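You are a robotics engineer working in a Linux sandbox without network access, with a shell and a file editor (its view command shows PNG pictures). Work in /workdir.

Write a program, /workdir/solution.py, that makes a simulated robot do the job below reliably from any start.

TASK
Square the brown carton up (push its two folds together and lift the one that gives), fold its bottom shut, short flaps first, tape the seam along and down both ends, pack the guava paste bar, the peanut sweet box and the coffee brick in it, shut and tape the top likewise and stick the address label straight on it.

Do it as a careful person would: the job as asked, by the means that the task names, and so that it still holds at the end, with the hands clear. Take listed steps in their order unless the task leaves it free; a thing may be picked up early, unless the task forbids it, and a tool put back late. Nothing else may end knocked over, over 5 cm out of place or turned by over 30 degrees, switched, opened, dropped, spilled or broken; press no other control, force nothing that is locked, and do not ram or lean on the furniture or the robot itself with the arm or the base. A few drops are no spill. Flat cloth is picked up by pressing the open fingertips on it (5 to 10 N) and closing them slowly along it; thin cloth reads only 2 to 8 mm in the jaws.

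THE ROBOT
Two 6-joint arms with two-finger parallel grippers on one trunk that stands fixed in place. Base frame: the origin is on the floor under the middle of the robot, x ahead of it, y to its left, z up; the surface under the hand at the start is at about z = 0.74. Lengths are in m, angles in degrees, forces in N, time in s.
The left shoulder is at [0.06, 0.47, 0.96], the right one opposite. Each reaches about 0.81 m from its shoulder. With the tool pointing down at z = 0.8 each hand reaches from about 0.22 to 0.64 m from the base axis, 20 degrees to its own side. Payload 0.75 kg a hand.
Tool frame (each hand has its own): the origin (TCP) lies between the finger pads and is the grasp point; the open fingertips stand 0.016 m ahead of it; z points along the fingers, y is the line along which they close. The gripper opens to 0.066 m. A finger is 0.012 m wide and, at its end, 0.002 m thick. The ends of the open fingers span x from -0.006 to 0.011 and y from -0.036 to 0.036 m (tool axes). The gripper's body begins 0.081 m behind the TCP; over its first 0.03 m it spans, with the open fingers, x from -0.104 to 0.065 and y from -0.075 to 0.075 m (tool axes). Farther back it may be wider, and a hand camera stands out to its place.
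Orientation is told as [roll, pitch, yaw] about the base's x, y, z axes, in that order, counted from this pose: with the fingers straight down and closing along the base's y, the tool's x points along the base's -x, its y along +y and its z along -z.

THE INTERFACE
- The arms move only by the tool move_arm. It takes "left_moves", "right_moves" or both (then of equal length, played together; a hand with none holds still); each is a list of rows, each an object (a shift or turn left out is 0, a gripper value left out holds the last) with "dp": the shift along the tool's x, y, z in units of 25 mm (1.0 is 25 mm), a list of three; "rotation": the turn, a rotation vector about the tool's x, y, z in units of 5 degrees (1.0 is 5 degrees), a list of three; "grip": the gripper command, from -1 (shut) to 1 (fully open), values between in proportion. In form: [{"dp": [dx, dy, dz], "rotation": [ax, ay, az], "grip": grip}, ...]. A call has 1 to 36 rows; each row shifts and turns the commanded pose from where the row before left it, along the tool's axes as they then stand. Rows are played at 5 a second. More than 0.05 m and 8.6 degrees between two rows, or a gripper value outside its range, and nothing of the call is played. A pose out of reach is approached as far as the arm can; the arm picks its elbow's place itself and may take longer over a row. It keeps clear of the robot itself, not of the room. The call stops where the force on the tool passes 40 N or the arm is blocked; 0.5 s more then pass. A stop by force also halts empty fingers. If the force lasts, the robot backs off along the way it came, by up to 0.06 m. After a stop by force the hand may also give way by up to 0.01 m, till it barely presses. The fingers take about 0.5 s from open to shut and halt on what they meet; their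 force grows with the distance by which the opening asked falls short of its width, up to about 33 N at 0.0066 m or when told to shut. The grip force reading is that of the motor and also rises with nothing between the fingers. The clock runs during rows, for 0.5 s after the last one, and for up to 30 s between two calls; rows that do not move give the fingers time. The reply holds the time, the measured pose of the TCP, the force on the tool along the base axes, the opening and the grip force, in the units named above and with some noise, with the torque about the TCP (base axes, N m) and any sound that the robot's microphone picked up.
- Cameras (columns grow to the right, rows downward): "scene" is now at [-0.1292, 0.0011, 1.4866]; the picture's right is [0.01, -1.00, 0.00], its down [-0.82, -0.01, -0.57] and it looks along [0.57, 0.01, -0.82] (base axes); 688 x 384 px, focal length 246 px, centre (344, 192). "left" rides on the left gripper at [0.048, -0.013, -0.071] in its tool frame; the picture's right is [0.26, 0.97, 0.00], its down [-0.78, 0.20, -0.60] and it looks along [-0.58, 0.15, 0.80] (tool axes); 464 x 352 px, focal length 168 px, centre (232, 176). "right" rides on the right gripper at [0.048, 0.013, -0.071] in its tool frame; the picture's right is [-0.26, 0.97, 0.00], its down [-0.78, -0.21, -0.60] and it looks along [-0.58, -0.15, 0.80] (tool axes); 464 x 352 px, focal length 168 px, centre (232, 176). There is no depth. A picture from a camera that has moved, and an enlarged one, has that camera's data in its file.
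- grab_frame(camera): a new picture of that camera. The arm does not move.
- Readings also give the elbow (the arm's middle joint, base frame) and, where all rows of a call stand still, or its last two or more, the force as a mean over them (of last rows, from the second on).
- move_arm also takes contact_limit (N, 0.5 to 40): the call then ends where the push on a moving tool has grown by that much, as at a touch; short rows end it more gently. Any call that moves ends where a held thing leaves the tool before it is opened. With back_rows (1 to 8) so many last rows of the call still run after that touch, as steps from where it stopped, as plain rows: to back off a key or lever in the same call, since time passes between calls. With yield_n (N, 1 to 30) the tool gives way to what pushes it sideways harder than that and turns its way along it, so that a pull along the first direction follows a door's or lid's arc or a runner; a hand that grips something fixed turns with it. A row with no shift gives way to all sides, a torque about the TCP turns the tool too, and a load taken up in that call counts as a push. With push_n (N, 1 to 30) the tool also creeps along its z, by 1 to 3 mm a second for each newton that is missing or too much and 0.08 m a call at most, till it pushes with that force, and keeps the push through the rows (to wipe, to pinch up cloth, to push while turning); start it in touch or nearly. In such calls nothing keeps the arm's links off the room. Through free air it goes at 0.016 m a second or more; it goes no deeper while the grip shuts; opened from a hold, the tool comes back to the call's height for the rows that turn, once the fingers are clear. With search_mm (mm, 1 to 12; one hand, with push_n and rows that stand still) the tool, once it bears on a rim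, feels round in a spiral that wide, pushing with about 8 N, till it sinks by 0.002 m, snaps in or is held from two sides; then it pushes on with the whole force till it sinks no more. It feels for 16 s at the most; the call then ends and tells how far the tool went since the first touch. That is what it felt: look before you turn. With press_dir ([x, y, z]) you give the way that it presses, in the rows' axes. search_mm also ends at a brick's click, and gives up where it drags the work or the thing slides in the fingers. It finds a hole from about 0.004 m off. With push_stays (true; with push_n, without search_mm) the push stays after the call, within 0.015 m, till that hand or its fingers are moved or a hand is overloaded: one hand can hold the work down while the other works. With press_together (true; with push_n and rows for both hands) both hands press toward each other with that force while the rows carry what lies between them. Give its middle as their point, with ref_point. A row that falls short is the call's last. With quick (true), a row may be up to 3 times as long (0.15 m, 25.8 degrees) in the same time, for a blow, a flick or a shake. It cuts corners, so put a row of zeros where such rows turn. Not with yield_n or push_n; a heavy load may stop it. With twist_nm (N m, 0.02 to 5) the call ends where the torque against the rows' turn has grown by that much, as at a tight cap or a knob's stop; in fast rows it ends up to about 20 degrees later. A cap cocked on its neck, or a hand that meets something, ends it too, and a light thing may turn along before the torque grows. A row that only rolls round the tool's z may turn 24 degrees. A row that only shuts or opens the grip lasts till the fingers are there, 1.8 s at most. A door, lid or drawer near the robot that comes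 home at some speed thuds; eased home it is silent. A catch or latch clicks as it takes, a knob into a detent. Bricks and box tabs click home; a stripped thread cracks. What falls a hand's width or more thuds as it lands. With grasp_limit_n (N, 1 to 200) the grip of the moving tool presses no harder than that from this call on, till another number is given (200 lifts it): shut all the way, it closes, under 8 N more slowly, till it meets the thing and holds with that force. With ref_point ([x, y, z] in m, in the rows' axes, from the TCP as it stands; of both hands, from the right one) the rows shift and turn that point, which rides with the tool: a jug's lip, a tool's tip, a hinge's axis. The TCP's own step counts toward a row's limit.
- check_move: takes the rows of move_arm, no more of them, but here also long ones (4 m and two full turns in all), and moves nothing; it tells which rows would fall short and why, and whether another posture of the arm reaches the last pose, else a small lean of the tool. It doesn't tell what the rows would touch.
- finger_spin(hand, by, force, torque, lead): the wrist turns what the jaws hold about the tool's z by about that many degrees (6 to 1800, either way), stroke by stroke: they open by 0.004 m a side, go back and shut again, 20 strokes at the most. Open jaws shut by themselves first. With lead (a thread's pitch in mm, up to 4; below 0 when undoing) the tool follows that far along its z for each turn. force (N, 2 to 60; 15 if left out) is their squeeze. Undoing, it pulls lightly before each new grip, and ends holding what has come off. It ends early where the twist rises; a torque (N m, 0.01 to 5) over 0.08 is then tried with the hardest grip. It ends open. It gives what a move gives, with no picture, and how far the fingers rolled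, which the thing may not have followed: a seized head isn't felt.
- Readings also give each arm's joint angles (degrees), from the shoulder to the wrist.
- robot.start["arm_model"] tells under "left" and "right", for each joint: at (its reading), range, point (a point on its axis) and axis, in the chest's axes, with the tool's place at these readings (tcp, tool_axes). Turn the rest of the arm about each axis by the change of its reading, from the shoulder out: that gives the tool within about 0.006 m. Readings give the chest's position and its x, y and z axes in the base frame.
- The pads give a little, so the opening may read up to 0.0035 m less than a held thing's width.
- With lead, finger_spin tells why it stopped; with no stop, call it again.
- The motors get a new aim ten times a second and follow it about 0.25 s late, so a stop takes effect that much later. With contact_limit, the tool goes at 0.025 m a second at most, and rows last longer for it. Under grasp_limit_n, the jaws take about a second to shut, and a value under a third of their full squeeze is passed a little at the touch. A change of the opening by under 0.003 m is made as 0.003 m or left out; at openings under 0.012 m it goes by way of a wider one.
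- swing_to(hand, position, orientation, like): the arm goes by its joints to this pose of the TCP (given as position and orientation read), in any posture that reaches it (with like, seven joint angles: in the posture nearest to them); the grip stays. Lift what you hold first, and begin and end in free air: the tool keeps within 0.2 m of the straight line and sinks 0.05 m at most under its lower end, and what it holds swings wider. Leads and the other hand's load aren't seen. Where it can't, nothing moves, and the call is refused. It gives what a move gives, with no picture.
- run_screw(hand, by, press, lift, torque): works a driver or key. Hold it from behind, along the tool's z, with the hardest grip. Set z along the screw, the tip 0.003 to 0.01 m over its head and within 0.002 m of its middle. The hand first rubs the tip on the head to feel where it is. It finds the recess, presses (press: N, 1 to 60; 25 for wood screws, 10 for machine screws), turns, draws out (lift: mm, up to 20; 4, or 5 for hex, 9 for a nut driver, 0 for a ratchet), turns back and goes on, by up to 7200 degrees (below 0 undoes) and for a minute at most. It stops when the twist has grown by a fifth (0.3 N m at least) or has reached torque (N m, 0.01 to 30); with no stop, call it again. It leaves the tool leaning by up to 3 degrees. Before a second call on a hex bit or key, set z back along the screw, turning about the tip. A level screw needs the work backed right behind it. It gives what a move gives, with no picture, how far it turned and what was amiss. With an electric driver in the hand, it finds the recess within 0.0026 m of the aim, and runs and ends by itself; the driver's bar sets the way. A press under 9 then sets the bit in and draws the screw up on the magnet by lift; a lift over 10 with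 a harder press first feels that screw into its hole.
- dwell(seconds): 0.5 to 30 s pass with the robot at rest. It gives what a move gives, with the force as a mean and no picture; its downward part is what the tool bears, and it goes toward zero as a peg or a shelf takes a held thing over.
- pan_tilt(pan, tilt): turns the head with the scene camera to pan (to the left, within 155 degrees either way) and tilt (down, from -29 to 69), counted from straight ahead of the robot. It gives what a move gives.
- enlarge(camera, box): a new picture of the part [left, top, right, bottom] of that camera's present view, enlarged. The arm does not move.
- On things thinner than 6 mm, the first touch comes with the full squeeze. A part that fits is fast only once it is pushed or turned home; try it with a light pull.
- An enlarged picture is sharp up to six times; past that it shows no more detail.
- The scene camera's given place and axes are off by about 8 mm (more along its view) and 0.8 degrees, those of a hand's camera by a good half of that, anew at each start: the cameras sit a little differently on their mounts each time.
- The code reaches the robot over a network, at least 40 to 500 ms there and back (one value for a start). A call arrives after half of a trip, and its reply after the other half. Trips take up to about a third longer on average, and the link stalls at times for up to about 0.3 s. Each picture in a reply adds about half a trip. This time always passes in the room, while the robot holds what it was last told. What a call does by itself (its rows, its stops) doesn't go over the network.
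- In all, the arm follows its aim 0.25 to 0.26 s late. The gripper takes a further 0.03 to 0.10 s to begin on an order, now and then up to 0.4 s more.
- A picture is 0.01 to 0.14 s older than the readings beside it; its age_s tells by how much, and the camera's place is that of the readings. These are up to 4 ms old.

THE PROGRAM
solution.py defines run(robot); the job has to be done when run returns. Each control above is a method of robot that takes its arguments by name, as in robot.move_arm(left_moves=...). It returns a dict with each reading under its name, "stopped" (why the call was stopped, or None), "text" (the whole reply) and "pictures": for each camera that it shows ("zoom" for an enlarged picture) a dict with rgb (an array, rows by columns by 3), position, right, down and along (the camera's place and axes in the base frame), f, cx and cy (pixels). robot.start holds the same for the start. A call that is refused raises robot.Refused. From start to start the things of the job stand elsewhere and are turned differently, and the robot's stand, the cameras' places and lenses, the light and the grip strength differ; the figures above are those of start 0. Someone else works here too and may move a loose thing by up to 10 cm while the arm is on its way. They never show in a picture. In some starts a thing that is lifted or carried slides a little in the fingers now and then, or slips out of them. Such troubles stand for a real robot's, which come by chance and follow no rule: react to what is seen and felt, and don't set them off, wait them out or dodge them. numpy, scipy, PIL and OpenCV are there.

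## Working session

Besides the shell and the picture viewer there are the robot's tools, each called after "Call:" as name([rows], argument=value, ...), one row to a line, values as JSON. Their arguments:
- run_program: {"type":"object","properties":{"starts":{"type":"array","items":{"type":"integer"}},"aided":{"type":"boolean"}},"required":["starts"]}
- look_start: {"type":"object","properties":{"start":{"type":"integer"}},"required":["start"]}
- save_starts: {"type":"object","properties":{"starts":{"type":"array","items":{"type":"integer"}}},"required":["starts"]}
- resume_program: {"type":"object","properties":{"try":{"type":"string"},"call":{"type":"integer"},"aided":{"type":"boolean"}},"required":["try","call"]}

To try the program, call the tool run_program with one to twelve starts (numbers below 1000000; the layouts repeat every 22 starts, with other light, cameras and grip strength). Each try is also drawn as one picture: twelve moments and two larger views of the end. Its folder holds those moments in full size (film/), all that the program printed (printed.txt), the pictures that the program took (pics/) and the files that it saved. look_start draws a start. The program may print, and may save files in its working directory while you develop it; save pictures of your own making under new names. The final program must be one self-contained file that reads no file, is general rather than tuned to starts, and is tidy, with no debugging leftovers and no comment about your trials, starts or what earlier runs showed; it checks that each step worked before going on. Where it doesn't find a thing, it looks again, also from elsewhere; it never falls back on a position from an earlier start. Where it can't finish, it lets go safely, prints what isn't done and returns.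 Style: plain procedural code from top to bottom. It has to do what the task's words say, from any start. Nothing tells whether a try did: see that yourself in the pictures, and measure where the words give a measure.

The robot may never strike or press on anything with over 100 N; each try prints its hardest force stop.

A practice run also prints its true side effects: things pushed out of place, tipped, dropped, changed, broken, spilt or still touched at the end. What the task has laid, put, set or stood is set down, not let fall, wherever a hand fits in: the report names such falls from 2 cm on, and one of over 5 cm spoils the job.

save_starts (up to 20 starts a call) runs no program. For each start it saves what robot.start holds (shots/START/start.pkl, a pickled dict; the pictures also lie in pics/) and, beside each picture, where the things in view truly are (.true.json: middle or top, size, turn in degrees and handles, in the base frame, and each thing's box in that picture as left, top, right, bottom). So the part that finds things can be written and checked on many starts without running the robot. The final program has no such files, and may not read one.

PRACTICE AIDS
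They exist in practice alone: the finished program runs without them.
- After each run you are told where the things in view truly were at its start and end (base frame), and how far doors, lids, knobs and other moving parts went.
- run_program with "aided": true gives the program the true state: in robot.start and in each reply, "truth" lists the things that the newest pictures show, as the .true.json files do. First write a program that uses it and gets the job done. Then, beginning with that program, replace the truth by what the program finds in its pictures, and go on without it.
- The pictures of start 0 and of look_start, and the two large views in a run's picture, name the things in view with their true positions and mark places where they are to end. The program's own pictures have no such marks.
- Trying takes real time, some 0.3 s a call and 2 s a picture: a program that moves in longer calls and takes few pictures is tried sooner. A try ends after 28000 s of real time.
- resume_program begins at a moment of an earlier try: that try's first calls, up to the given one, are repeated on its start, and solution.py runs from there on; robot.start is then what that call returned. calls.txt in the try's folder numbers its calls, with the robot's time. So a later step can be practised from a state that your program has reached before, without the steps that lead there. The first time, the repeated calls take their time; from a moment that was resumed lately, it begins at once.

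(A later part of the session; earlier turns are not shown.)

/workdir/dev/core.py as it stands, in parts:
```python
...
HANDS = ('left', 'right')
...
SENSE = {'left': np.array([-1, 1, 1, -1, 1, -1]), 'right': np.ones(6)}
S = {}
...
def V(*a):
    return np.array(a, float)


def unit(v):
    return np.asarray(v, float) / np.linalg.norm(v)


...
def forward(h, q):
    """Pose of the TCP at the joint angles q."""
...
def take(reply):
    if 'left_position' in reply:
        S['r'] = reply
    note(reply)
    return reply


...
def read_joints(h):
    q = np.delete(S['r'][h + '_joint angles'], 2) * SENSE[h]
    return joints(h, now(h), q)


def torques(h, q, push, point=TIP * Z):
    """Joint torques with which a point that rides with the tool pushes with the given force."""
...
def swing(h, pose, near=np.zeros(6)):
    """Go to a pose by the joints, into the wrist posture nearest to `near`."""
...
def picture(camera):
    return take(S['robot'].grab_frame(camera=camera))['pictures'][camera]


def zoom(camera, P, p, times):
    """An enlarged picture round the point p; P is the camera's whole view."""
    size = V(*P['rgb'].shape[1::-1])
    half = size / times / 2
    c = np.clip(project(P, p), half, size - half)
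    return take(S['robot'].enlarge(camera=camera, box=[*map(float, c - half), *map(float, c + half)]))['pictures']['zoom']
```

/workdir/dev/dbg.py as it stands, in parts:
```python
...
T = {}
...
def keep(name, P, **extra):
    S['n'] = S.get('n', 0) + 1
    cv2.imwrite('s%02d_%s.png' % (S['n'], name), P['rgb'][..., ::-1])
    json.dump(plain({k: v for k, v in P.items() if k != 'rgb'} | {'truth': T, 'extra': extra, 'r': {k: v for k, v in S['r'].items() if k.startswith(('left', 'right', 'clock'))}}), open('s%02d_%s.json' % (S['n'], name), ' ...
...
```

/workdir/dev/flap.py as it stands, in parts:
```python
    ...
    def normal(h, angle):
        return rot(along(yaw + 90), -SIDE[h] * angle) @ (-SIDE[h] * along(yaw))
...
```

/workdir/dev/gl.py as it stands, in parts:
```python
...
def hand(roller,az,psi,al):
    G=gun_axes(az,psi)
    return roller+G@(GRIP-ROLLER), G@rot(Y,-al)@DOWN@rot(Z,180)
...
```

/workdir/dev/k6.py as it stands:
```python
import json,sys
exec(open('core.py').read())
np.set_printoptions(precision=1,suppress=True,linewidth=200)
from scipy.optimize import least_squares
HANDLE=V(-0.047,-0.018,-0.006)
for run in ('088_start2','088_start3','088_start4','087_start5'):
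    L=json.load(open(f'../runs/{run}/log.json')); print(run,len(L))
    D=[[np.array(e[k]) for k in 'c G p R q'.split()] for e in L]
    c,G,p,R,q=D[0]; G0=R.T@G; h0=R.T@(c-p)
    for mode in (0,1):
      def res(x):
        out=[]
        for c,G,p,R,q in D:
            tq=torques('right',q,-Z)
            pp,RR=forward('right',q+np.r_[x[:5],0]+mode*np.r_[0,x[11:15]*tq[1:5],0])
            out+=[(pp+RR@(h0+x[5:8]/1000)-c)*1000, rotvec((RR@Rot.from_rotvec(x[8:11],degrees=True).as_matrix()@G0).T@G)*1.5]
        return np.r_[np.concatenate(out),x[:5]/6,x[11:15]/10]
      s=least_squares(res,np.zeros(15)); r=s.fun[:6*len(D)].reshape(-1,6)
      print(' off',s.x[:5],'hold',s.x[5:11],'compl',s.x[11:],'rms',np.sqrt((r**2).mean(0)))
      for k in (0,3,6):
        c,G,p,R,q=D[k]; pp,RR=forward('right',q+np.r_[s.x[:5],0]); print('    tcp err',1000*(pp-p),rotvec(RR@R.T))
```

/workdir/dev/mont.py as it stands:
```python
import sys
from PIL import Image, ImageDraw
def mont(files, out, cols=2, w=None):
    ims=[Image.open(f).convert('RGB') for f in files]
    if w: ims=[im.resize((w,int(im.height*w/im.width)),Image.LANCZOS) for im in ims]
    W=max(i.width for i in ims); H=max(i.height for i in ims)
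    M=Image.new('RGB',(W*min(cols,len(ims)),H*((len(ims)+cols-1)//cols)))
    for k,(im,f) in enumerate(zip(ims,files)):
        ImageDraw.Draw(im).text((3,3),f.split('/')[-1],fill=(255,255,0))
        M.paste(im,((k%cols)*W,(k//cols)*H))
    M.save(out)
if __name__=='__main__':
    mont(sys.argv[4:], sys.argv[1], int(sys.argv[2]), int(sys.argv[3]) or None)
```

View /tmp/m.png

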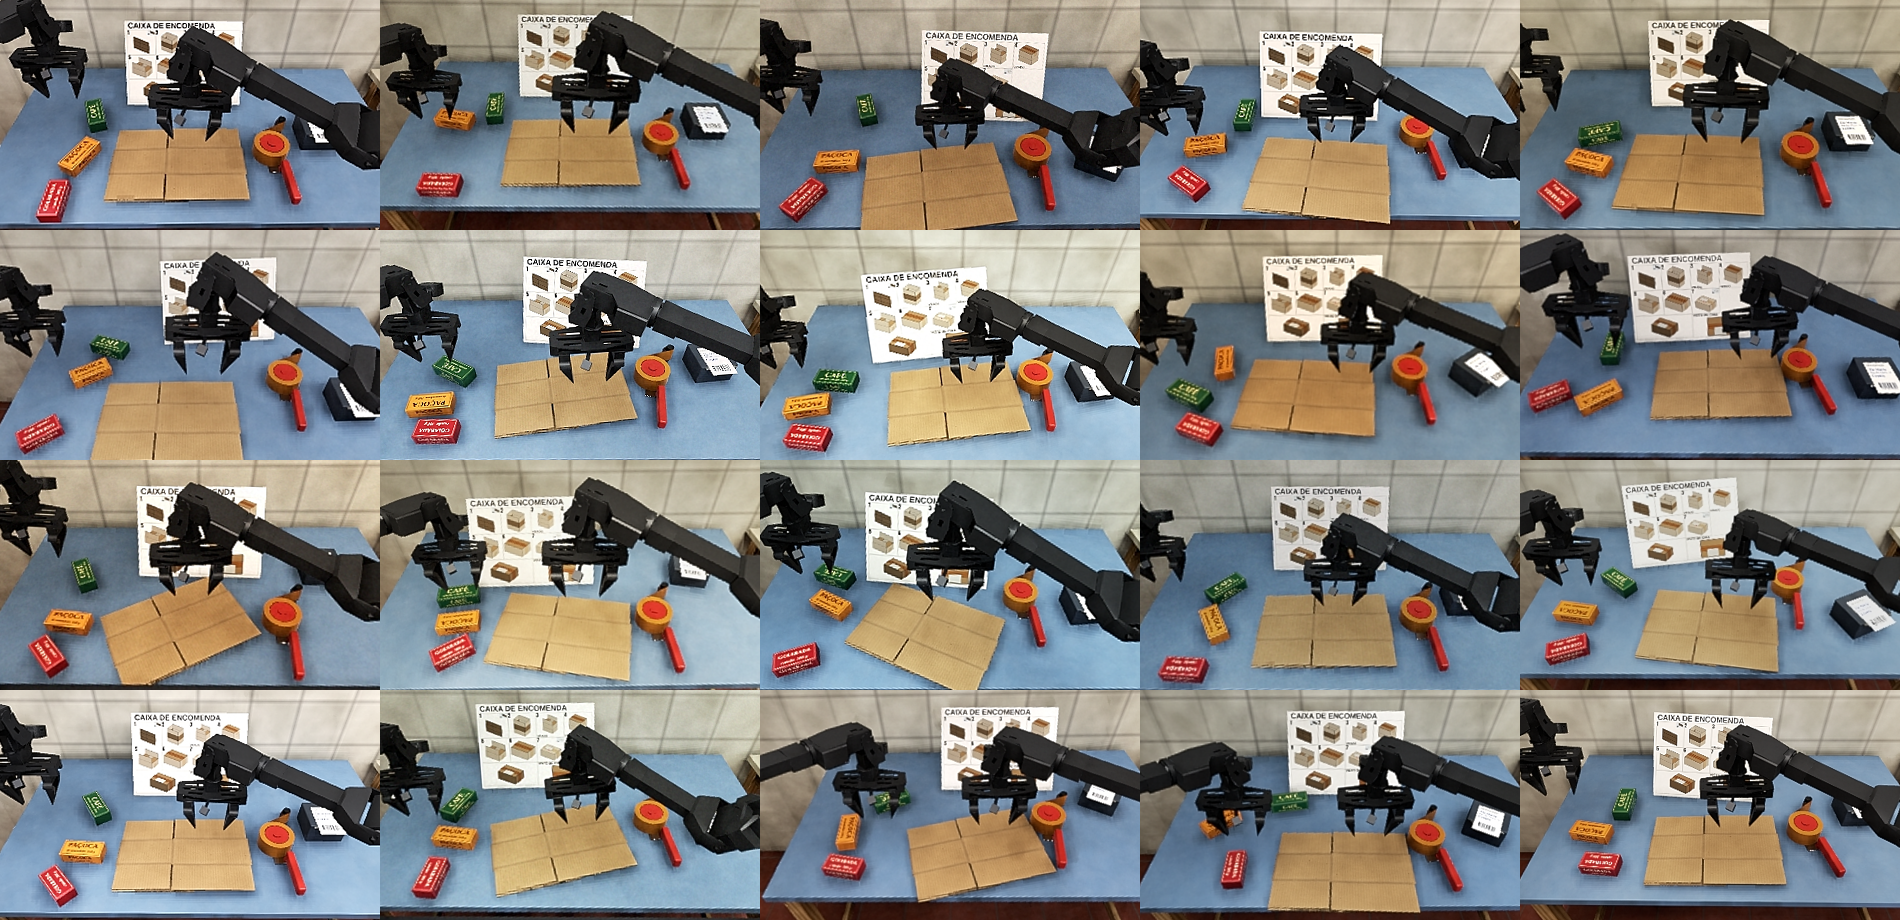

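```bash
cd /workdir/dev
cat > k7.py <<'EOF'
exec(open('core.py').read())
np.set_printoptions(precision=2,suppress=True,linewidth=200)
rng=np.random.default_rng(0); h='right'
eye=V(0.048,0.013,-0.071); C0=np.stack([unit(V(-0.26,0.97,0)),unit(V(-0.78,-0.21,-0.6)),unit(V(-0.58,-0.15,0.8))],1)
Lm=np.array([V(0.70,0,0.75)+a*Y+b*V(0.34,0,0.94) for a in (-0.15,-0.05,0.05,0.15) for b in (0.04,0.13,0.23)])
def cam(q,x=np.zeros(12)):
    p,R=forward(h,q+x[:6]); return p+R@(eye+x[6:9]/1000), R@Rot.from_rotvec(x[9:12],degrees=True).as_matrix()@C0
def px(q,x,L):
    p,C=cam(q,x); d=(L-p)@C; return 168*d[:,:2]/d[:,2:],d[:,2]
def seen(u,z):
    x,y=u.T; free=(y<-35+0.0*x)|((np.abs(x-10)<55+0.3*(y+35))&(y<130))
    return (z>0.1)&(np.abs(x)<222)&(y>-168)&free
cands=[]
while len(cands)<1500:
    q=rng.uniform([-5,-30,45,-110,-95,-150],[85,50,140,110,115,150])
    if abs(q[4])<20: continue
    p,R=forward(h,q); pts=np.array([p+R@V(*a) for a in ((0,0,0.016),(-0.12,0.08,-0.08),(-0.12,-0.08,-0.08),(0.07,0.08,-0.08),(0.07,-0.08,-0.08),(0,0,-0.2))])
    if pts[:,2].min()<0.89 or pts[:,0].max()>0.56 or pts[:,0].min()<0.2 or pts[:,1].max()>-0.03 or p[2]>1.25: continue
    u,z=px(q,np.zeros(12),Lm); ok=seen(u,z)
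    if ok.sum()<9: continue
    e=cam(q)[0]; d=np.linalg.norm(e-Lm.mean(0))
    if d>0.52 or unit(e-Lm.mean(0))@V(-0.94,0,0.34)<0.7: continue
    J=[]
    for k in range(12): x=np.zeros(12); x[k]=.01; J.append((px(q,x,Lm)[0]-u)[ok].ravel()/.01)
    for k in range(6):
        x=np.zeros(6); x[k]=.01; L=(Lm-Lm.mean(0))@Rot.from_rotvec(x[3:],degrees=True).as_matrix().T+Lm.mean(0)+x[:3]/1000; J.append((px(q,np.zeros(12),L)[0]-u)[ok].ravel()/.01)
    J.append((px(q,np.zeros(12),Lm.mean(0)+(Lm-Lm.mean(0))*1.0001)[0]-u)[ok].ravel()/.01)
    J=np.array(J).T/0.25
    # per-picture pose noise (0.1deg per joint)
    N=np.eye(len(J))+J[:,:6]@J[:,:6].T*0.08**2
    cands.append((q,J.T@np.linalg.solve(N,J)))
work=[V(30,31,53,22,62,-40),V(96,33,58,-62,78,21),V(45,25,90,0,60,0),V(20,30,90,-80,-70,0),V(40,30,80,60,60,60),V(20,20,80,0,70,-130)]
W=np.zeros((19,19))
for q in work:
    for pt in (V(0,0,0.016),V(0.1,0,0.1)):
        f=lambda q:(lambda p,R:p+R@pt)(*forward(h,q))
        J=np.zeros((3,19)); J[:,:6]=np.array([(f(q+np.eye(6)[k]*.01)-f(q))/.01*1000 for k in range(6)]).T; W+=J.T@J/12
prior=np.diag(1/np.r_[[3]*6,[4]*3,[.45]*3,100,100,100,10,10,10,5]**2); prior[13,13]=1/1.5**2
def cost(ix): return np.sqrt(np.trace(W@np.linalg.inv(prior+sum(cands[i][1] for i in ix))))
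for n in (4,6,8):
    ix=list(rng.integers(0,len(cands),n))
    for it in range(3):
        for k in range(n): ix[k]=min(range(len(cands)),key=lambda i:cost(ix[:k]+[i]+ix[k+1:]))
    print(n,cost(ix),np.sqrt(np.diag(np.linalg.inv(prior+sum(cands[i][1] for i in ix))))[:12])
    for i in ix: print('  ',cands[i][0].round(),forward(h,cands[i][0])[0],forward(h,cands[i][0])[1][:,2],cam(cands[i][0])[0])
EOF
time python3 k7.py
```

```text
4 3.417861159420948 [0.19 0.38 0.33 0.17 0.12 0.53 1.2  1.25 2.64 0.12 0.14 0.44]
   [   3.   -2.  122.   92.   57. -101.] [ 0.46 -0.28  1.06] [ 0.44  0.86 -0.25] [ 0.4  -0.34  1.04]
   [ 34.  17.  51.  21.  63. 134.] [ 0.5  -0.1   1.22] [ 0.43  0.68 -0.6 ] [ 0.48 -0.12  1.3 ]
   [ 56.  -4. 138.  54. -48. 100.] [ 0.39 -0.19  1.03] [ 0.94  0.32 -0.14] [ 0.32 -0.19  1.08]
   [ 48.  26.  69. -39.  79. -33.] [ 0.5  -0.18  1.02] [ 0.54 -0.32 -0.78] [ 0.44 -0.2   1.08]
6 2.730147910907146 [0.17 0.28 0.25 0.09 0.08 0.47 0.7  0.78 1.29 0.09 0.11 0.44]
   [ 46.  27.  58. -53.  88. -55.] [ 0.53 -0.22  1.11] [ 0.63 -0.5  -0.6 ] [ 0.47 -0.23  1.17]
   [ 58.  -4. 129. -97.  53. -94.] [ 0.4  -0.22  1.04] [ 0.96  0.04 -0.26] [ 0.35 -0.2   1.1 ]
   [ 52.  -6. 138.  36. -34. -53.] [ 0.38 -0.17  1.02] [ 0.82  0.52 -0.22] [ 0.32 -0.22  0.99]
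   [   4.    6.  120.   88.   65. -134.] [ 0.44 -0.26  1.02] [ 0.26  0.93 -0.27] [ 0.42 -0.34  1.  ]
   [40. 19. 52. 19. 77. 71.] [ 0.44 -0.08  1.17] [ 0.2   0.57 -0.8 ] [ 0.38 -0.09  1.24]
   [ -0.   0. 132. -83. -41. 149.] [ 0.47 -0.34  0.97] [ 0.62  0.65 -0.44] [ 0.4  -0.35  1.02]
8 2.400776056005824 [0.16 0.25 0.22 0.08 0.05 0.46 0.59 0.7  1.07 0.07 0.08 0.44]
   [ 58.  28.  86. -69.  87.  14.] [ 0.46 -0.19  1.  ] [ 0.74 -0.58 -0.36] [ 0.37 -0.19  1.03]
   [   4.    6.  120.   88.   65. -134.] [ 0.44 -0.26  1.02] [ 0.26  0.93 -0.27] [ 0.42 -0.34  1.  ]
   [ 58.  -4. 129. -97.  53. -94.] [ 0.4  -0.22  1.04] [ 0.96  0.04 -0.26] [ 0.35 -0.2   1.1 ]
   [ -0.   0. 132. -83. -41. 149.] [ 0.47 -0.34  0.97] [ 0.62  0.65 -0.44] [ 0.4  -0.35  1.02]
   [  46.   26.   50.  -40.   76. -145.] [ 0.54 -0.15  1.14] [ 0.74 -0.13 -0.66] [ 0.52 -0.14  1.23]
   [40. 19. 52. 19. 77. 71.] [ 0.44 -0.08  1.17] [ 0.2   0.57 -0.8 ] [ 0.38 -0.09  1.24]
   [ -3.  17. 126. -73. -82.  58.] [ 0.45 -0.3   1.  ] [0.35 0.93 0.06] [ 0.4  -0.35  0.96]
   [ 52.  -6. 138.  36. -34. -53.] [ 0.38 -0.17  1.02] [ 0.82  0.52 -0.22] [ 0.32 -0.22  0.99]
real	0m39.035s
user	0m38.862s
sys	0m0.059s
```

```bash
cd /workdir/dev && cat > e39.py <<'EOF'
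VIEWS=[(46,27,58,-53,88,-55),(58,28,86,-69,87,14),(58,-4,129,-97,53,-94),(46,26,50,-40,76,-145),(48,26,69,-39,79,-33),(40,19,52,19,77,71),(34,17,51,21,63,134),(4,6,120,88,65,-134),(3,-2,122,92,57,-101),(52,-6,138,36,-34,-53),(56,-4,138,54,-48,100),(0,0,132,-83,-41,149),(-3,17,126,-73,-82,58)]
PARK=V(-10,-15,100,0,80,0)
def mirrored(h,q): return V(*q)*SENSE[h]
def to(h,q): q=mirrored(h,q); swing(h,forward(h,q),q)
def main(robot):
    take(robot.pan_tilt(pan=0,tilt=42))
    to('left',PARK); to('right',PARK)
    P=picture('scene'); keep('scene',P)
    for p,k in (((0.76,0,0.87),4),((0.45,0.35,0.76),4),((0.45,0,0.76),3),((0.5,-0.4,0.78),4)): keep('scene_z',zoom('scene',P,V(*p),k))
    for h in HANDS:
        for q in VIEWS:
            to(h,q); take(robot.dwell(seconds=0.5)); P=picture(h); keep(h,P,q=read_joints(h),slip=S['slip'][h]); keep(h+'_z',zoom(h,P,V(0.76,0,0.87),2),q=read_joints(h),slip=S['slip'][h])
        to(h,PARK)
    print(S['r']['clock'])
EOF
cat core.py dbg.py e39.py > ../solution.py; cat > /tmp/c.py <<'EOF'
exec(open('/workdir/solution.py').read())
Q=[PARK]+[V(*q) for q in VIEWS]+[PARK]; print(forward('right',PARK))
for a,b in zip(Q,Q[1:]):
    P=[]
    for t in np.linspace(0,1,20):
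        p,R=forward('right',a+(b-a)*t); P+=[p+R@V(*x) for x in ((0,0,0.016),(-0.12,0.08,-0.08),(-0.12,-0.08,-0.08),(0.07,0.08,-0.08),(0.07,-0.08,-0.08),(0,0,-0.2))]
    P=np.array(P); print(b,P.min(0).round(2),P.max(0).round(2))
EOF
python3 /tmp/c.py
```

```text
(array([ 0.3859, -0.5275,  1.0983]), array([[-0.9513,  0.1736,  0.2549],
       [ 0.1677,  0.9848, -0.0449],
       [-0.2588,  0.    , -0.9659]]))
[ 46.  27.  58. -53.  88. -55.] [ 0.29 -0.62  1.04] [ 0.61 -0.05  1.29]
[ 58.  28.  86. -69.  87.  14.] [ 0.31 -0.26  0.94] [ 0.55 -0.04  1.24]
[ 58.  -4. 129. -97.  53. -94.] [ 0.21 -0.36  0.92] [ 0.49 -0.03  1.16]
[  46.   26.   50.  -40.   76. -145.] [ 0.21 -0.36  0.92] [ 0.55 -0.05  1.28]
[ 48.  26.  69. -39.  79. -33.] [ 0.36 -0.25  1.  ] [ 0.55 -0.    1.28]
[40. 19. 52. 19. 77. 71.] [ 0.32 -0.24  1.  ] [0.57 0.   1.32]
[ 34.  17.  51.  21.  63. 134.] [ 0.32 -0.26  1.15] [ 0.57 -0.03  1.35]
[   4.    6.  120.   88.   65. -134.] [ 0.33 -0.45  0.96] [ 0.61 -0.08  1.35]
[   3.   -2.  122.   92.   57. -101.] [ 0.33 -0.45  0.96] [ 0.53 -0.25  1.22]
[ 52.  -6. 138.  36. -34. -53.] [ 0.21 -0.45  0.93] [ 0.53 -0.1   1.22]
[ 56.  -4. 138.  54. -48. 100.] [ 0.2  -0.36  0.9 ] [ 0.4  -0.1   1.18]
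[  0.   0. 132. -83. -41. 149.] [ 0.2 -0.5  0.9] [ 0.53 -0.12  1.17]
[ -3.  17. 126. -73. -82.  58.] [ 0.33 -0.5   0.89] [ 0.56 -0.29  1.14]
[-10. -15. 100.   0.  80.   0.] [ 0.29 -0.64  0.9 ] [ 0.61 -0.29  1.29]
```

Call:
run_program(starts=[4,5,3], aided=true)

```text
start 4: the program ran to its end; ended at 114 s after 114 calls; force stops 0; side effects: none; picture: runs/089_start4/film.png
truly, at the start (base frame, m): guava paste bar middle [0.325, 0.411, 0.759], turned 55.0 degrees; brown carton inside top [0.389, 0.145, 0.828], turned -94.0 degrees; peanut sweet box middle [0.444, 0.364, 0.759], turned -106.0 degrees; coffee brick middle [0.563, 0.363, 0.761], turned 105.0 degrees; address label middle [0.525, -0.43, 0.815], turned -90.0 degrees; brown carton back bottom flap middle [0.329, -0.021, 0.752], turned to 0.0 degrees (shut 90.0, open 0.0); brown carton back wall middle [0.422, -0.027, 0.752], turned to 178.0 degrees (shut 90.0, open 0.0); brown carton front bottom flap middle [0.34, 0.148, 0.742], turned to 0.0 degrees (shut 90.0, open 0.0); brown carton left bottom flap middle [0.346, 0.183, 0.749], turned to 0.0 degrees (shut 90.0, open 0.0); brown carton left wall middle [0.435, 0.177, 0.749], turned to 2.0 degrees (shut 90.0, open 0.0); brown carton back top flap middle [0.516, -0.033, 0.752], turned to 0.0 degrees (shut 90.0, open 0.0); brown carton left top flap middle [0.525, 0.172, 0.749], turned to 0.0 degrees (shut 90.0, open 0.0); red tape gun middle [0.449, -0.276, 0.769], turned 2.0 degrees; brown carton front top flap middle [0.527, 0.136, 0.742], turned to 0.0 degrees (shut 90.0, open 0.0)
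truly, at the end (base frame, m): guava paste bar middle [0.325, 0.411, 0.759], turned 55.0 degrees; brown carton inside top [0.389, 0.145, 0.828], turned -94.0 degrees; peanut sweet box middle [0.444, 0.364, 0.759], turned -106.0 degrees; coffee brick middle [0.563, 0.363, 0.761], turned 105.0 degrees; address label middle [0.525, -0.43, 0.815], turned -90.0 degrees; label feeder middle [0.551, -0.43, 0.777], turned -90.0 degrees; red tape gun middle [0.449, -0.276, 0.769], turned 2.0 degrees
truly, parts that move: brown carton back bottom flap turns from 90 (shut) to 0 (open) degrees: 0 at the start, 0 to 0 on the way, 0 at the end; brown carton back wall turns from 90 (shut) to 0 (open) degrees: 178 at the start, 178 to 178 on the way, 178 at the end; brown carton front bottom flap turns from 90 (shut) to 0 (open) degrees: 0 at the start, 0 to 0 on the way, 0 at the end; brown carton left bottom flap turns from 90 (shut) to 0 (open) degrees: 0 at the start, 0 to 0 on the way, 0 at the end; brown carton left wall turns from 90 (shut) to 0 (open) degrees: 2 at the start, 2 to 2 on the way, 2 at the end; brown carton back top flap turns from 90 (shut) to 0 (open) degrees: 0 at the start, 0 to 0 on the way, 0 at the end; brown carton left top flap turns from 90 (shut) to 0 (open) degrees: 0 at the start, 0 to 0 on the way, 0 at the end; brown carton front top flap turns from 90 (shut) to 0 (open) degrees: 0 at the start, 0 to 0 on the way, 0 at the end
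113.9

start 5: the program ran to its end; ended at 106 s after 114 calls; force stops 0; side effects: none; picture: runs/089_start5/film.png
truly, at the start (base frame, m): brown carton middle [0.386, 0.149, 0.742], turned -90.0 degrees; guava paste bar middle [0.328, 0.419, 0.759], turned 126.0 degrees; brown carton inside top [0.342, 0.149, 0.828], turned -90.0 degrees; peanut sweet box middle [0.555, 0.333, 0.759], turned -58.0 degrees; coffee brick middle [0.679, 0.294, 0.761], turned -110.0 degrees; address label middle [0.41, -0.486, 0.815], turned -89.0 degrees; brown carton left wall middle [0.386, 0.184, 0.749], turned to 2.0 degrees (shut 90.0, open 0.0); brown carton left top flap middle [0.476, 0.185, 0.749], turned to 0.0 degrees (shut 90.0, open 0.0); brown carton left bottom flap middle [0.296, 0.184, 0.749], turned to 0.0 degrees (shut 90.0, open 0.0); brown carton back bottom flap middle [0.293, -0.021, 0.752], turned to 0.0 degrees (shut 90.0, open 0.0); brown carton front top flap middle [0.48, 0.149, 0.742], turned to 0.0 degrees (shut 90.0, open 0.0); brown carton back wall middle [0.387, -0.021, 0.752], turned to 178.0 degrees (shut 90.0, open 0.0); brown carton front bottom flap middle [0.293, 0.148, 0.742], turned to 0.0 degrees (shut 90.0, open 0.0); brown carton back top flap middle [0.481, -0.02, 0.752], turned to 0.0 degrees (shut 90.0, open 0.0)
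truly, at the end (base frame, m): guava paste bar middle [0.328, 0.419, 0.759], turned 126.0 degrees; brown carton inside top [0.342, 0.149, 0.828], turned -90.0 degrees; peanut sweet box middle [0.555, 0.333, 0.759], turned -58.0 degrees; coffee brick middle [0.679, 0.294, 0.761], turned -110.0 degrees; address label middle [0.41, -0.486, 0.815], turned -89.0 degrees; label feeder middle [0.436, -0.485, 0.777], turned -89.0 degrees; red tape gun middle [0.495, -0.309, 0.769], turned -5.0 degrees
truly, parts that move: brown carton left wall turns from 90 (shut) to 0 (open) degrees: 2 at the start, 2 to 2 on the way, 2 at the end; brown carton left top flap turns from 90 (shut) to 0 (open) degrees: 0 at the start, 0 to 0 on the way, 0 at the end; brown carton left bottom flap turns from 90 (shut) to 0 (open) degrees: 0 at the start, 0 to 0 on the way, 0 at the end; brown carton back bottom flap turns from 90 (shut) to 0 (open) degrees: 0 at the start, 0 to 0 on the way, 0 at the end; brown carton front top flap turns from 90 (shut) to 0 (open) degrees: 0 at the start, 0 to 0 on the way, 0 at the end; brown carton back wall turns from 90 (shut) to 0 (open) degrees: 178 at the start, 178 to 178 on the way, 178 at the end; brown carton front bottom flap turns from 90 (shut) to 0 (open) degrees: 0 at the start, 0 to 0 on the way, 0 at the end; brown carton back top flap turns from 90 (shut) to 0 (open) degrees: 0 at the start, 0 to 0 on the way, 0 at the end
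106.2

start 3: the program ran to its end; ended at 51 s after 45 calls; force stops 0; side effects: none; picture: runs/089_start3/film.png
truly, at the start (base frame, m): brown carton middle [0.436, 0.11, 0.742], turned -96.0 degrees; guava paste bar middle [0.385, 0.406, 0.759], turned 57.0 degrees; brown carton inside top [0.391, 0.114, 0.828], turned -96.0 degrees; peanut sweet box middle [0.532, 0.4, 0.759], turned -79.0 degrees; coffee brick middle [0.676, 0.302, 0.761], turned 1.0 degrees; address label middle [0.487, -0.466, 0.815], turned -85.0 degrees; brown carton back bottom flap middle [0.325, -0.05, 0.752], turned to 0.0 degrees (shut 90.0, open 0.0); brown carton back wall middle [0.418, -0.059, 0.752], turned to 178.0 degrees (shut 90.0, open 0.0); brown carton front bottom flap middle [0.342, 0.119, 0.742], turned to 0.0 degrees (shut 90.0, open 0.0); brown carton back top flap middle [0.512, -0.069, 0.752], turned to 0.0 degrees (shut 90.0, open 0.0); brown carton left bottom flap middle [0.35, 0.154, 0.749], turned to 0.0 degrees (shut 90.0, open 0.0); brown carton left wall middle [0.439, 0.145, 0.749], turned to 2.0 degrees (shut 90.0, open 0.0); brown carton front top flap middle [0.529, 0.1, 0.742], turned to 0.0 degrees (shut 90.0, open 0.0); brown carton left top flap middle [0.529, 0.135, 0.749], turned to 0.0 degrees (shut 90.0, open 0.0); red tape gun middle [0.556, -0.304, 0.769], turned 4.0 degrees
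truly, at the end (base frame, m): guava paste bar middle [0.385, 0.406, 0.759], turned 57.0 degrees; brown carton inside top [0.391, 0.114, 0.828], turned -96.0 degrees; peanut sweet box middle [0.532, 0.4, 0.759], turned -79.0 degrees; coffee brick middle [0.676, 0.302, 0.761], turned 1.0 degrees; address label middle [0.487, -0.466, 0.815], turned -85.0 degrees; brown carton left wall middle [0.439, 0.145, 0.749], turned to 2.0 degrees (shut 90.0, open 0.0); label feeder middle [0.513, -0.464, 0.777], turned -85.0 degrees; brown carton left top flap middle [0.529, 0.135, 0.749], turned to 0.0 degrees (shut 90.0, open 0.0); brown carton left bottom flap middle [0.35, 0.154, 0.749], turned to 0.0 degrees (shut 90.0, open 0.0); brown carton front bottom flap middle [0.342, 0.119, 0.742], turned to 0.0 degrees (shut 90.0, open 0.0); red tape gun middle [0.556, -0.304, 0.769], turned 4.0 degrees
truly, parts that move: brown carton back bottom flap turns from 90 (shut) to 0 (open) degrees: 0 at the start, 0 to 0 on the way, 0 at the end; brown carton back wall turns from 90 (shut) to 0 (open) degrees: 178 at the start, 178 to 178 on the way, 178 at the end; brown carton front bottom flap turns from 90 (shut) to 0 (open) degrees: 0 at the start, 0 to 0 on the way, 0 at the end; brown carton back top flap turns from 90 (shut) to 0 (open) degrees: 0 at the start, 0 to 0 on the way, 0 at the end; brown carton left bottom flap turns from 90 (shut) to 0 (open) degrees: 0 at the start, 0 to 0 on the way, 0 at the end; brown carton left wall turns from 90 (shut) to 0 (open) degrees: 2 at the start, 2 to 2 on the way, 2 at the end; brown carton front top flap turns from 90 (shut) to 0 (open) degrees: 0 at the start, 0 to 0 on the way, 0 at the end; brown carton left top flap turns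 from 90 (shut) to 0 (open) degrees: 0 at the start, 0 to 0 on the way, 0 at the end
ABORT Refused('it found no way there; nothing moved') [('main', 428), ('to', 420), ('swing', 257), ('call', 67), ('_answer', 53)]
```

```bash
cd /workdir/runs/089_start4 && python3 /workdir/dev/mont.py /tmp/m.png 5 380 s0[12]_*.png s*_right.png s3[35]_right_z.png; ls | head -20; cat s02_scene_z.json | head -c 400
```

```text
calls.txt
film
film.png
pics
printed.txt
s01_scene.json
s01_scene.png
s02_scene_z.json
s02_scene_z.png
s03_scene_z.json
s03_scene_z.png
s04_scene_z.json
s04_scene_z.png
s05_scene_z.json
s05_scene_z.png
s06_left.json
s06_left.png
s07_left_z.json
s07_left_z.png
s08_left.json
{"position": [-0.1155, -0.0002, 1.5065], "right": [-0.0015, -1.0, 0.0], "down": [-0.6682, 0.001, -0.744], "along": [0.744, -0.0011, -0.6682], "f": 1071.4, "cx": 345.6, "cy": 302.8, "age_s": 0.096, "truth": {"guava paste bar": {"name": "guava paste bar", "centre": [0.325, 0.411, 0.759], "size": [0.11, 0.055, 0.038], "yaw": 55.0, "tilt": 0, "foot_top_z": [0.74, 0.778], "at": 4.9}, "inside": {"name":
```

View /tmp/m.png

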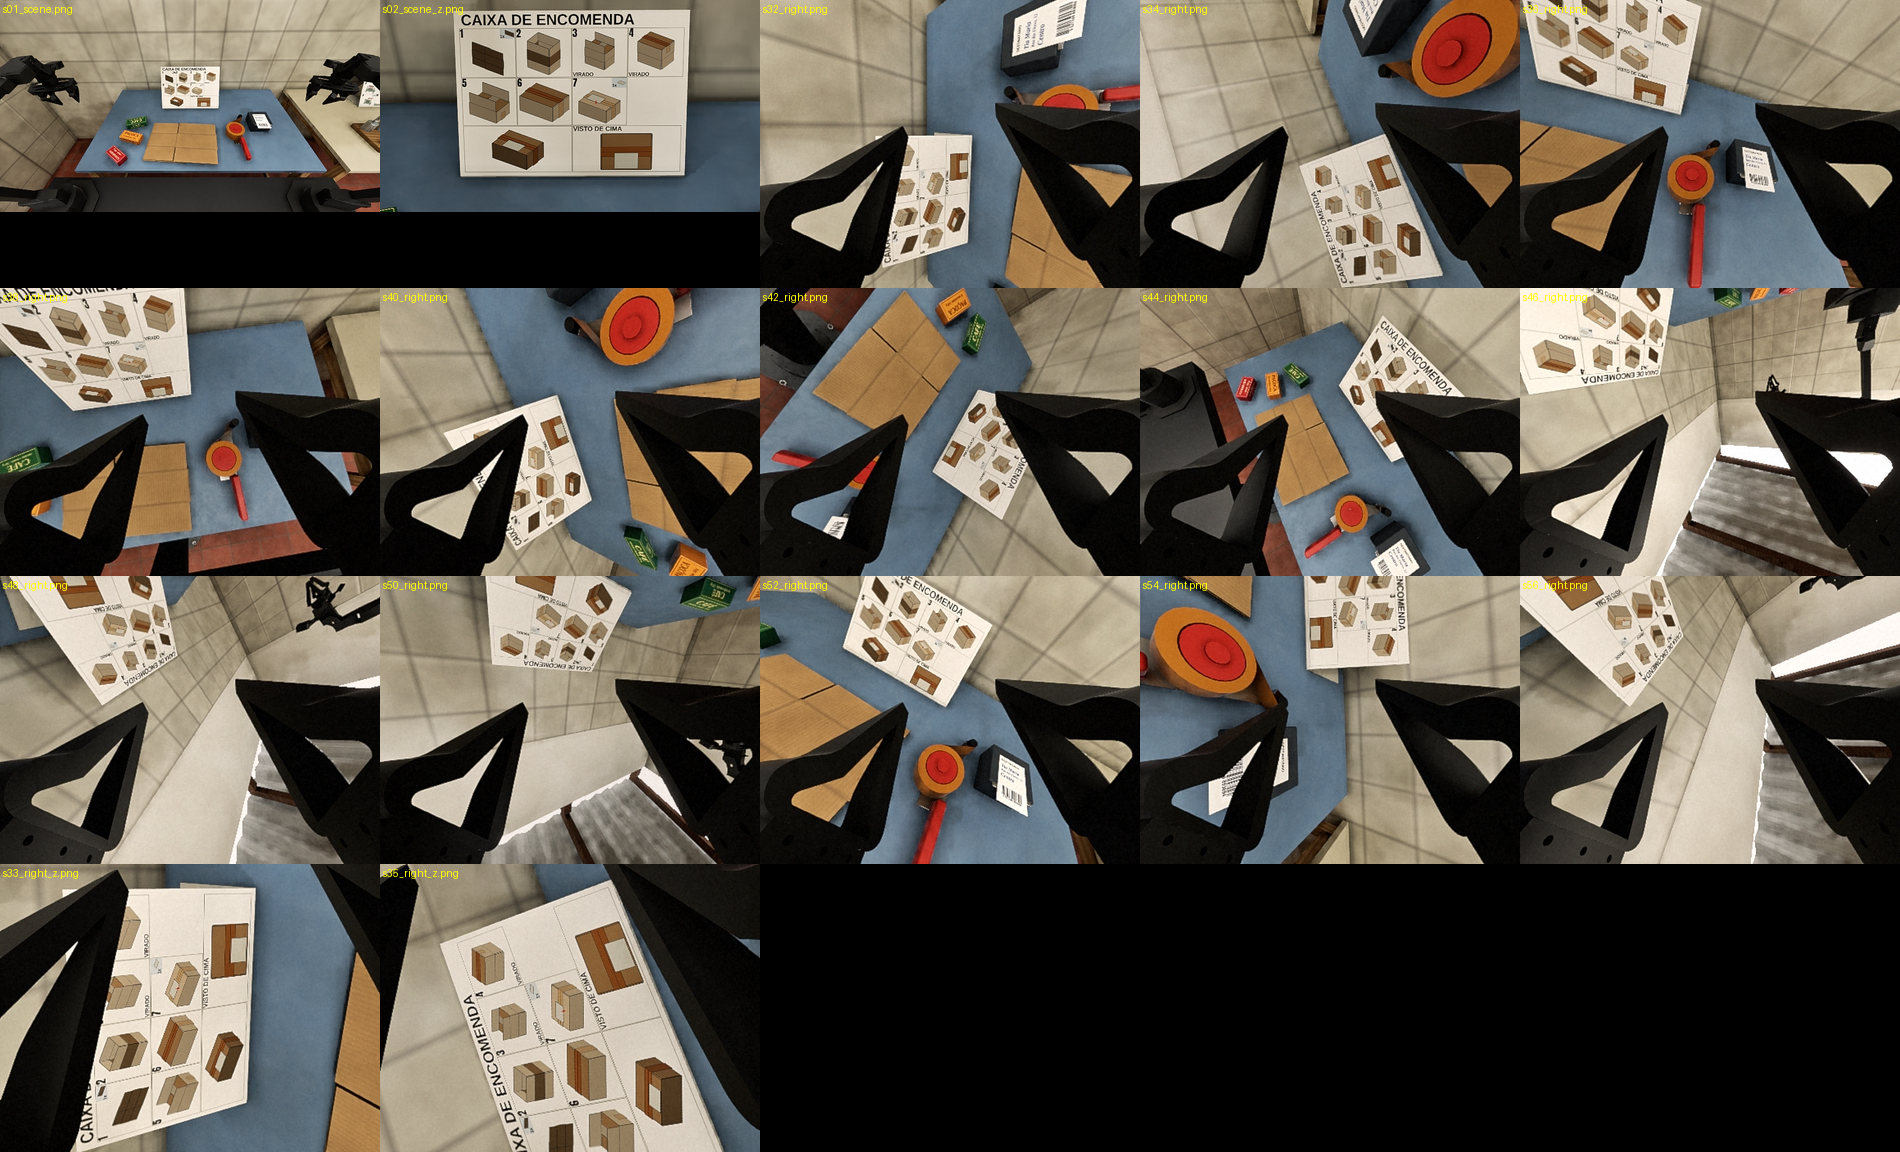

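```bash
cd /workdir/dev && cat > off.py <<'EOF'
# offline helpers
import json,glob,sys,time
exec(open('/workdir/dev/core.py').read())
np.set_printoptions(precision=2,suppress=True,linewidth=200)
def load(f):
    f=f.rsplit('.',1)[0] if f.endswith(('.png','.json')) else f
    P=json.load(open(f+'.json')); P['rgb']=cv2.imread(f+'.png')[...,::-1].copy()
    for k in ('position','right','down','along'): P[k]=np.array(P[k])
    P['file']=f; return P
def show(ims,cols=3,out='/tmp/m.png'):
    ims=[np.dstack([i]*3) if i.ndim==2 else i for i in ims]; H=max(i.shape[0] for i in ims); W=max(i.shape[1] for i in ims)
    M=np.zeros((H*((len(ims)+cols-1)//cols),W*cols,3),np.uint8)
    for k,i in enumerate(ims): M[k//cols*H:k//cols*H+i.shape[0],k%cols*W:k%cols*W+i.shape[1]]=i
    cv2.imwrite(out,M[...,::-1])
EOF
cat > k8.py <<'EOF'
exec(open('off.py').read())
import pickle
def matrix(P):
    return np.array([[P['f'],0,P['cx']-0.5],[0,P['f'],P['cy']-0.5],[0,0,1]])@np.stack([P['right'],P['down'],P['along']])
def induced(A,B,point,normal):
    """homography from A's pixels to B's"""
    return matrix(B)@(np.eye(3)+np.outer(A['position']-B['position'],normal)/(normal@(point-A['position'])))@np.linalg.inv(matrix(A))
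def gray(P): return cv2.cvtColor(P['rgb'],cv2.COLOR_RGB2GRAY)
def flat(g):
    g=np.log(g.astype('f')+20); return np.clip(128+220*(cv2.GaussianBlur(g,(0,0),1.3)-cv2.GaussianBlur(g,(0,0),6)),0,255).astype(np.uint8)
def warp(g,H,shape): return cv2.warpPerspective(g,H,shape[::-1],flags=cv2.INTER_CUBIC|cv2.WARP_INVERSE_MAP)
def pairs(A,B):
    a,b=gray(A),gray(B); H=induced(A,B,V(0.78,0,0.87),V(0.94,0,-0.34))
    sift=cv2.SIFT_create(); ka,da=sift.detectAndCompute(cv2.GaussianBlur(a,(0,0),1),None)
    pad=np.array([[1,0,-150],[0,1,-150],[0,0,1.]]); big=(a.shape[0]+300,a.shape[1]+300)
    kb,db=sift.detectAndCompute(warp(b,H@pad,big),None)
    good=[m for m,n in cv2.BFMatcher().knnMatch(da,db,k=2) if m.distance<0.8*n.distance]
    if len(good)<12: return None
    G,ok=cv2.findHomography(np.float32([ka[m.queryIdx].pt for m in good]),np.float32([kb[m.trainIdx].pt for m in good]),cv2.RANSAC,3)
    if G is None or ok.sum()<12: return None
    H=H@pad@G; n0=ok.sum()
    fa=flat(a); pa=cv2.goodFeaturesToTrack(fa,250,0.05,10,blockSize=9)
    for _ in range(2):
        w=warp(b,H,a.shape); free=warp(cv2.erode((cv2.medianBlur(b,11)>35).astype(np.uint8),np.ones((5,5)),borderValue=0),H,a.shape)
        free=cv2.erode(free,np.ones((25,25)))
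        pb,st,err=cv2.calcOpticalFlowPyrLK(fa,flat(w),pa,None,winSize=(21,21),maxLevel=1)
        k=(st[:,0]>0)&(free[pa[:,0,1].astype(int),pa[:,0,0].astype(int)]>0)&(err[:,0]<22)
        if k.sum()<12: return None
        G,ok=cv2.findHomography(pa[k],pb[k],cv2.RANSAC,1.0); ok=ok[:,0]>0
        A_,B_=pa[k][ok][:,0],cv2.perspectiveTransform(pb[k][ok],H)[:,0]; H=H@G
    e=cv2.perspectiveTransform(A_[None],H)[0]-B_
    return A_+0.5,B_+0.5,(n0,k.sum(),ok.sum(),np.sqrt((e**2).mean()))
if __name__=='__main__':
  for run in sys.argv[1:]:
    A=load(f'../runs/{run}/s02_scene_z'); out=[]; t=time.time()
    for f in sorted(glob.glob(f'../runs/{run}/s*_left*.png')+glob.glob(f'../runs/{run}/s*_right*.png')):
        B=load(f); r=pairs(A,B); print(f.split('/')[-1][:-4],r and np.array(r[2]),end='\n' if '_z' in f else '   ')
        if r: B.pop('rgb'); out.append((B,r[0],r[1]))
    pickle.dump((A,out),open(f'/tmp/{run}.pkl','wb')); print(time.time()-t)
EOF
python3 k8.py 089_start4 089_start5 089_start3 | awk 'NR<30 || /None/ || NF==1'
```

```text
s06_left [98.   63.   40.    0.12]   s07_left_z [68.   64.   63.    0.16]
s08_left [182.    76.    55.     0.15]   s09_left_z [159.    91.    91.     0.16]
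s10_left [177.    71.    63.     0.16]   s11_left_z [113.    82.    82.     0.15]
s12_left [148.    80.    72.     0.16]   s13_left_z [73.   66.   66.    0.19]
s14_left [102.    52.    42.     0.14]   s15_left_z [88.   54.   53.    0.17]
s16_left [171.    67.    43.     0.15]   s17_left_z [153.    86.    85.     0.15]
s18_left [103.    43.    28.     0.15]   s19_left_z [105.    69.    67.     0.13]
s20_left [133.    56.    49.     0.14]   s21_left_z [114.    73.    73.     0.12]
s22_left [169.    74.    58.     0.15]   s23_left_z [181.    84.    83.     0.16]
s24_left [148.    62.    54.     0.15]   s25_left_z [148.    74.    73.     0.13]
s26_left [221.    78.    62.     0.15]   s27_left_z [186.   115.   114.     0.14]
s28_left [169.    63.    53.     0.14]   s29_left_z [146.    96.    96.     0.15]
s30_left [144.    66.    53.     0.14]   s31_left_z [171.    77.    77.     0.15]
s32_right [104.    67.    45.     0.14]   s33_right_z [101.   70.   69.    0.2]
s34_right [176.    77.    68.     0.16]   s35_right_z [124.    87.    87.     0.14]
s36_right [99.   57.   56.    0.17]   s37_right_z [66.   54.   53.    0.15]
s38_right [130.    76.    68.     0.17]   s39_right_z [76.   62.   61.    0.17]
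s40_right [122.    56.    36.     0.15]   s41_right_z [73.   51.   51.    0.18]
s42_right [123.    53.    33.     0.11]   s43_right_z [105.    63.    62.     0.16]
s44_right [163.    49.    28.     0.12]   s45_right_z [119.    77.    77.     0.13]
s46_right [119.    52.    31.     0.14]   s47_right_z [130.    76.    74.     0.14]
s48_right [132.    62.    46.     0.14]   s49_right_z [152.    71.    69.     0.16]
s50_right [158.    64.    45.     0.15]   s51_right_z [193.    73.    72.     0.17]
s52_right [178.    77.    62.     0.14]   s53_right_z [127.    95.    95.     0.14]
s54_right [95.   48.   43.    0.16]   s55_right_z [95.   68.   68.    0.15]
s56_right [104.    55.    38.     0.14]   s57_right_z [154.    62.    60.     0.19]
14.686408996582031
s06_left [69.   48.   24.    0.14]   s07_left_z [77.  50.  50.   0.2]
s08_left [217.    71.    42.     0.16]   s09_left_z [174.    77.    77.     0.19]
16.58855414390564
5.6492204666137695
```

```bash
cd /workdir/dev && cat > k9.py <<'EOF'
exec(open('off.py').read())
import pickle
from scipy.optimize import least_squares
def rv(x): return Rot.from_rotvec(x,degrees=True).as_matrix()
def axes(P): return np.stack([P['right'],P['down'],P['along']],1)
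def solve(run,flex=False,lash=False,noise=0,sel=lambda B:True,verbose=True):
    A,obs=pickle.load(open(f'/tmp/{run}.pkl','rb')); obs=[o for o in obs if sel(o[0])]
    for B,a,b in obs:
        h=B['h']='left' if 'left' in B['file'] else 'right'; q=B['q']=np.array(B['extra']['q']); p,R=forward(h,q)
        B['eye']=R.T@(B['position']-p); B['C']=R.T@axes(B); B['slip']=np.array(B['extra']['slip'])
        upper=0.306*np.sin(np.radians(q[1]+11.3)); hand=torques(h,q,-Z,-0.1*Z); B['tq']=hand*np.r_[0,0,1,1,1,0]*10+np.r_[0,upper*18+hand[1]*12,0,0,0,0]
    n=len(obs)
    def res(x,full=False):
        sp,sR=A['position']+x[:3]/1000,rv(x[3:6])@axes(A); nrm=rv(V(0,x[7],x[8]))@V(0.94,0,-0.34); pt=V(0.78+x[6]/1000,0,0.87); out=[]
        for i,(B,a,b) in enumerate(obs):
            o=x[9:21] if B['h']=='left' else x[21:33]
            dq=o[:6]+flex*x[33:39]*B['tq']+lash*x[39:45]*B['slip']*SENSE['right']
            if noise: dq=dq+x[45+6*(i//2):51+6*(i//2)]
            p,R=forward(B['h'],B['q']+dq); e=p+R@(B['eye']+o[6:9]/1000); C=R@rv(o[9:12])@B['C']
            d=np.c_[(a-[A['cx'],A['cy']])/A['f'],np.ones(len(a))]@sR.T; L=sp+d*((pt-sp)@nrm/(d@nrm))[:,None]
            c=(L-e)@C; out.append((B['f']*c[:,:2]/c[:,2:]+[B['cx'],B['cy']]-b).ravel())
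        if full: return out,L
        return np.r_[np.concatenate(out)/0.4,x/sig]
    sig=np.r_[[8]*3,[.8]*3,200,30,30,([3]*6+[4]*3+[.5]*3)*2,[1]*12,[noise]*(6*((n+1)//2)*(noise>0))]
    s=least_squares(res,np.zeros(len(sig)),x_scale=sig,method='lm'); x=s.x; out,L=res(x,True)
    if verbose:
      print(run,'flex',flex,'lash',lash,'rms %.2f'%np.sqrt((np.concatenate(out)**2).mean()),'scene',x[:6],'plane',x[6:9]); print('  L',x[9:21]); print('  R',x[21:33]); 
      if flex or lash: print('  flex',x[33:39],'lash',x[39:45])
      if noise: print(np.c_[x[45:].reshape(-1,6),np.array([o[0]['q'] for o in obs[::2]]).round()])
    return x
if __name__=='__main__':
  for run in ('089_start4','089_start5'):
    solve(run); solve(run,True); solve(run,True,True)
EOF
time python3 k9.py
```

```text
089_start4 flex False lash False rms 0.22 scene [ 14.01   4.98 -12.9    0.37  -0.48   0.48] plane [10.44  9.81  0.13]
  L [ 0.92 -0.29  0.13 -1.89  1.35 -1.4  -2.43  0.45 -0.27 -0.1   0.27 -0.3 ]
  R [-1.47 -0.3  -0.1   4.6   1.46  2.4  -0.63  0.14 -1.33 -0.06  0.29  0.03]
089_start4 flex True lash False rms 0.21 scene [ 12.51   4.91 -14.2    0.37  -0.6    0.48] plane [8.53 9.77 0.11]
  L [ 0.87 -0.46  0.12 -1.88  1.36 -1.55 -2.4   0.63 -0.57 -0.1   0.26 -0.16]
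  R [-1.43 -0.47 -0.1   4.6   1.47  2.51 -0.7  -0.03 -1.72 -0.07  0.29 -0.07]
  flex [ 0.    0.01  0.03 -0.03 -0.05  0.  ] lash [0. 0. 0. 0. 0. 0.]
089_start4 flex True lash True rms 0.20 scene [ 12.49   4.86 -14.42   0.37  -0.61   0.48] plane [8.9  9.82 0.11]
  L [ 0.87 -0.39  0.02 -1.89  1.36 -1.59 -2.45  0.7  -0.64 -0.09  0.27 -0.14]
  R [-1.44 -0.41 -0.2   4.61  1.46  2.47 -0.76 -0.03 -1.82 -0.07  0.3  -0.01]
  flex [ 0.    0.01  0.05 -0.04 -0.05  0.  ] lash [-0.    0.02  0.01 -0.    0.   -0.01]
089_start5 flex False lash False rms 0.30 scene [ 1.37 -6.86  4.71 -0.12 -0.27  0.97] plane [18.57  9.89  4.93]
  L [ 1.45 -0.3   0.25 -2.61  0.35  1.2   5.08 -5.8  -3.99  0.08  0.11  0.25]
  R [-1.17  0.11 -0.34  4.13 -0.65 -2.3   4.17  2.16  0.34  0.09  0.24 -0.09]
089_start5 flex True lash False rms 0.30 scene [-0.11 -6.65  4.34 -0.13 -0.38  0.97] plane [18.2   9.86  4.95]
  L [ 1.46 -0.36  0.27 -2.61  0.35  1.18  4.93 -5.91 -4.28  0.07  0.13  0.27]
  R [-1.16  0.06 -0.34  4.13 -0.64 -2.28  4.2   2.08  0.15  0.08  0.24 -0.13]
  flex [ 0.   -0.    0.   -0.06 -0.03  0.  ] lash [0. 0. 0. 0. 0. 0.]
089_start5 flex True lash True rms 0.29 scene [ 0.21 -6.74  3.62 -0.13 -0.4   0.98] plane [17.99  9.88  4.95]
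  L [ 1.45 -0.34  0.15 -2.62  0.34  1.22  4.81 -5.75 -4.16  0.09  0.13  0.21]
  R [-1.15  0.09 -0.47  4.13 -0.65 -2.25  4.21  1.77  0.3   0.05  0.24 -0.15]
  flex [ 0.   -0.    0.04 -0.07 -0.05  0.  ] lash [ 0.    0.01  0.   -0.02 -0.01 -0.01]
real	0m11.516s
user	0m11.240s
sys	0m0.159s
```

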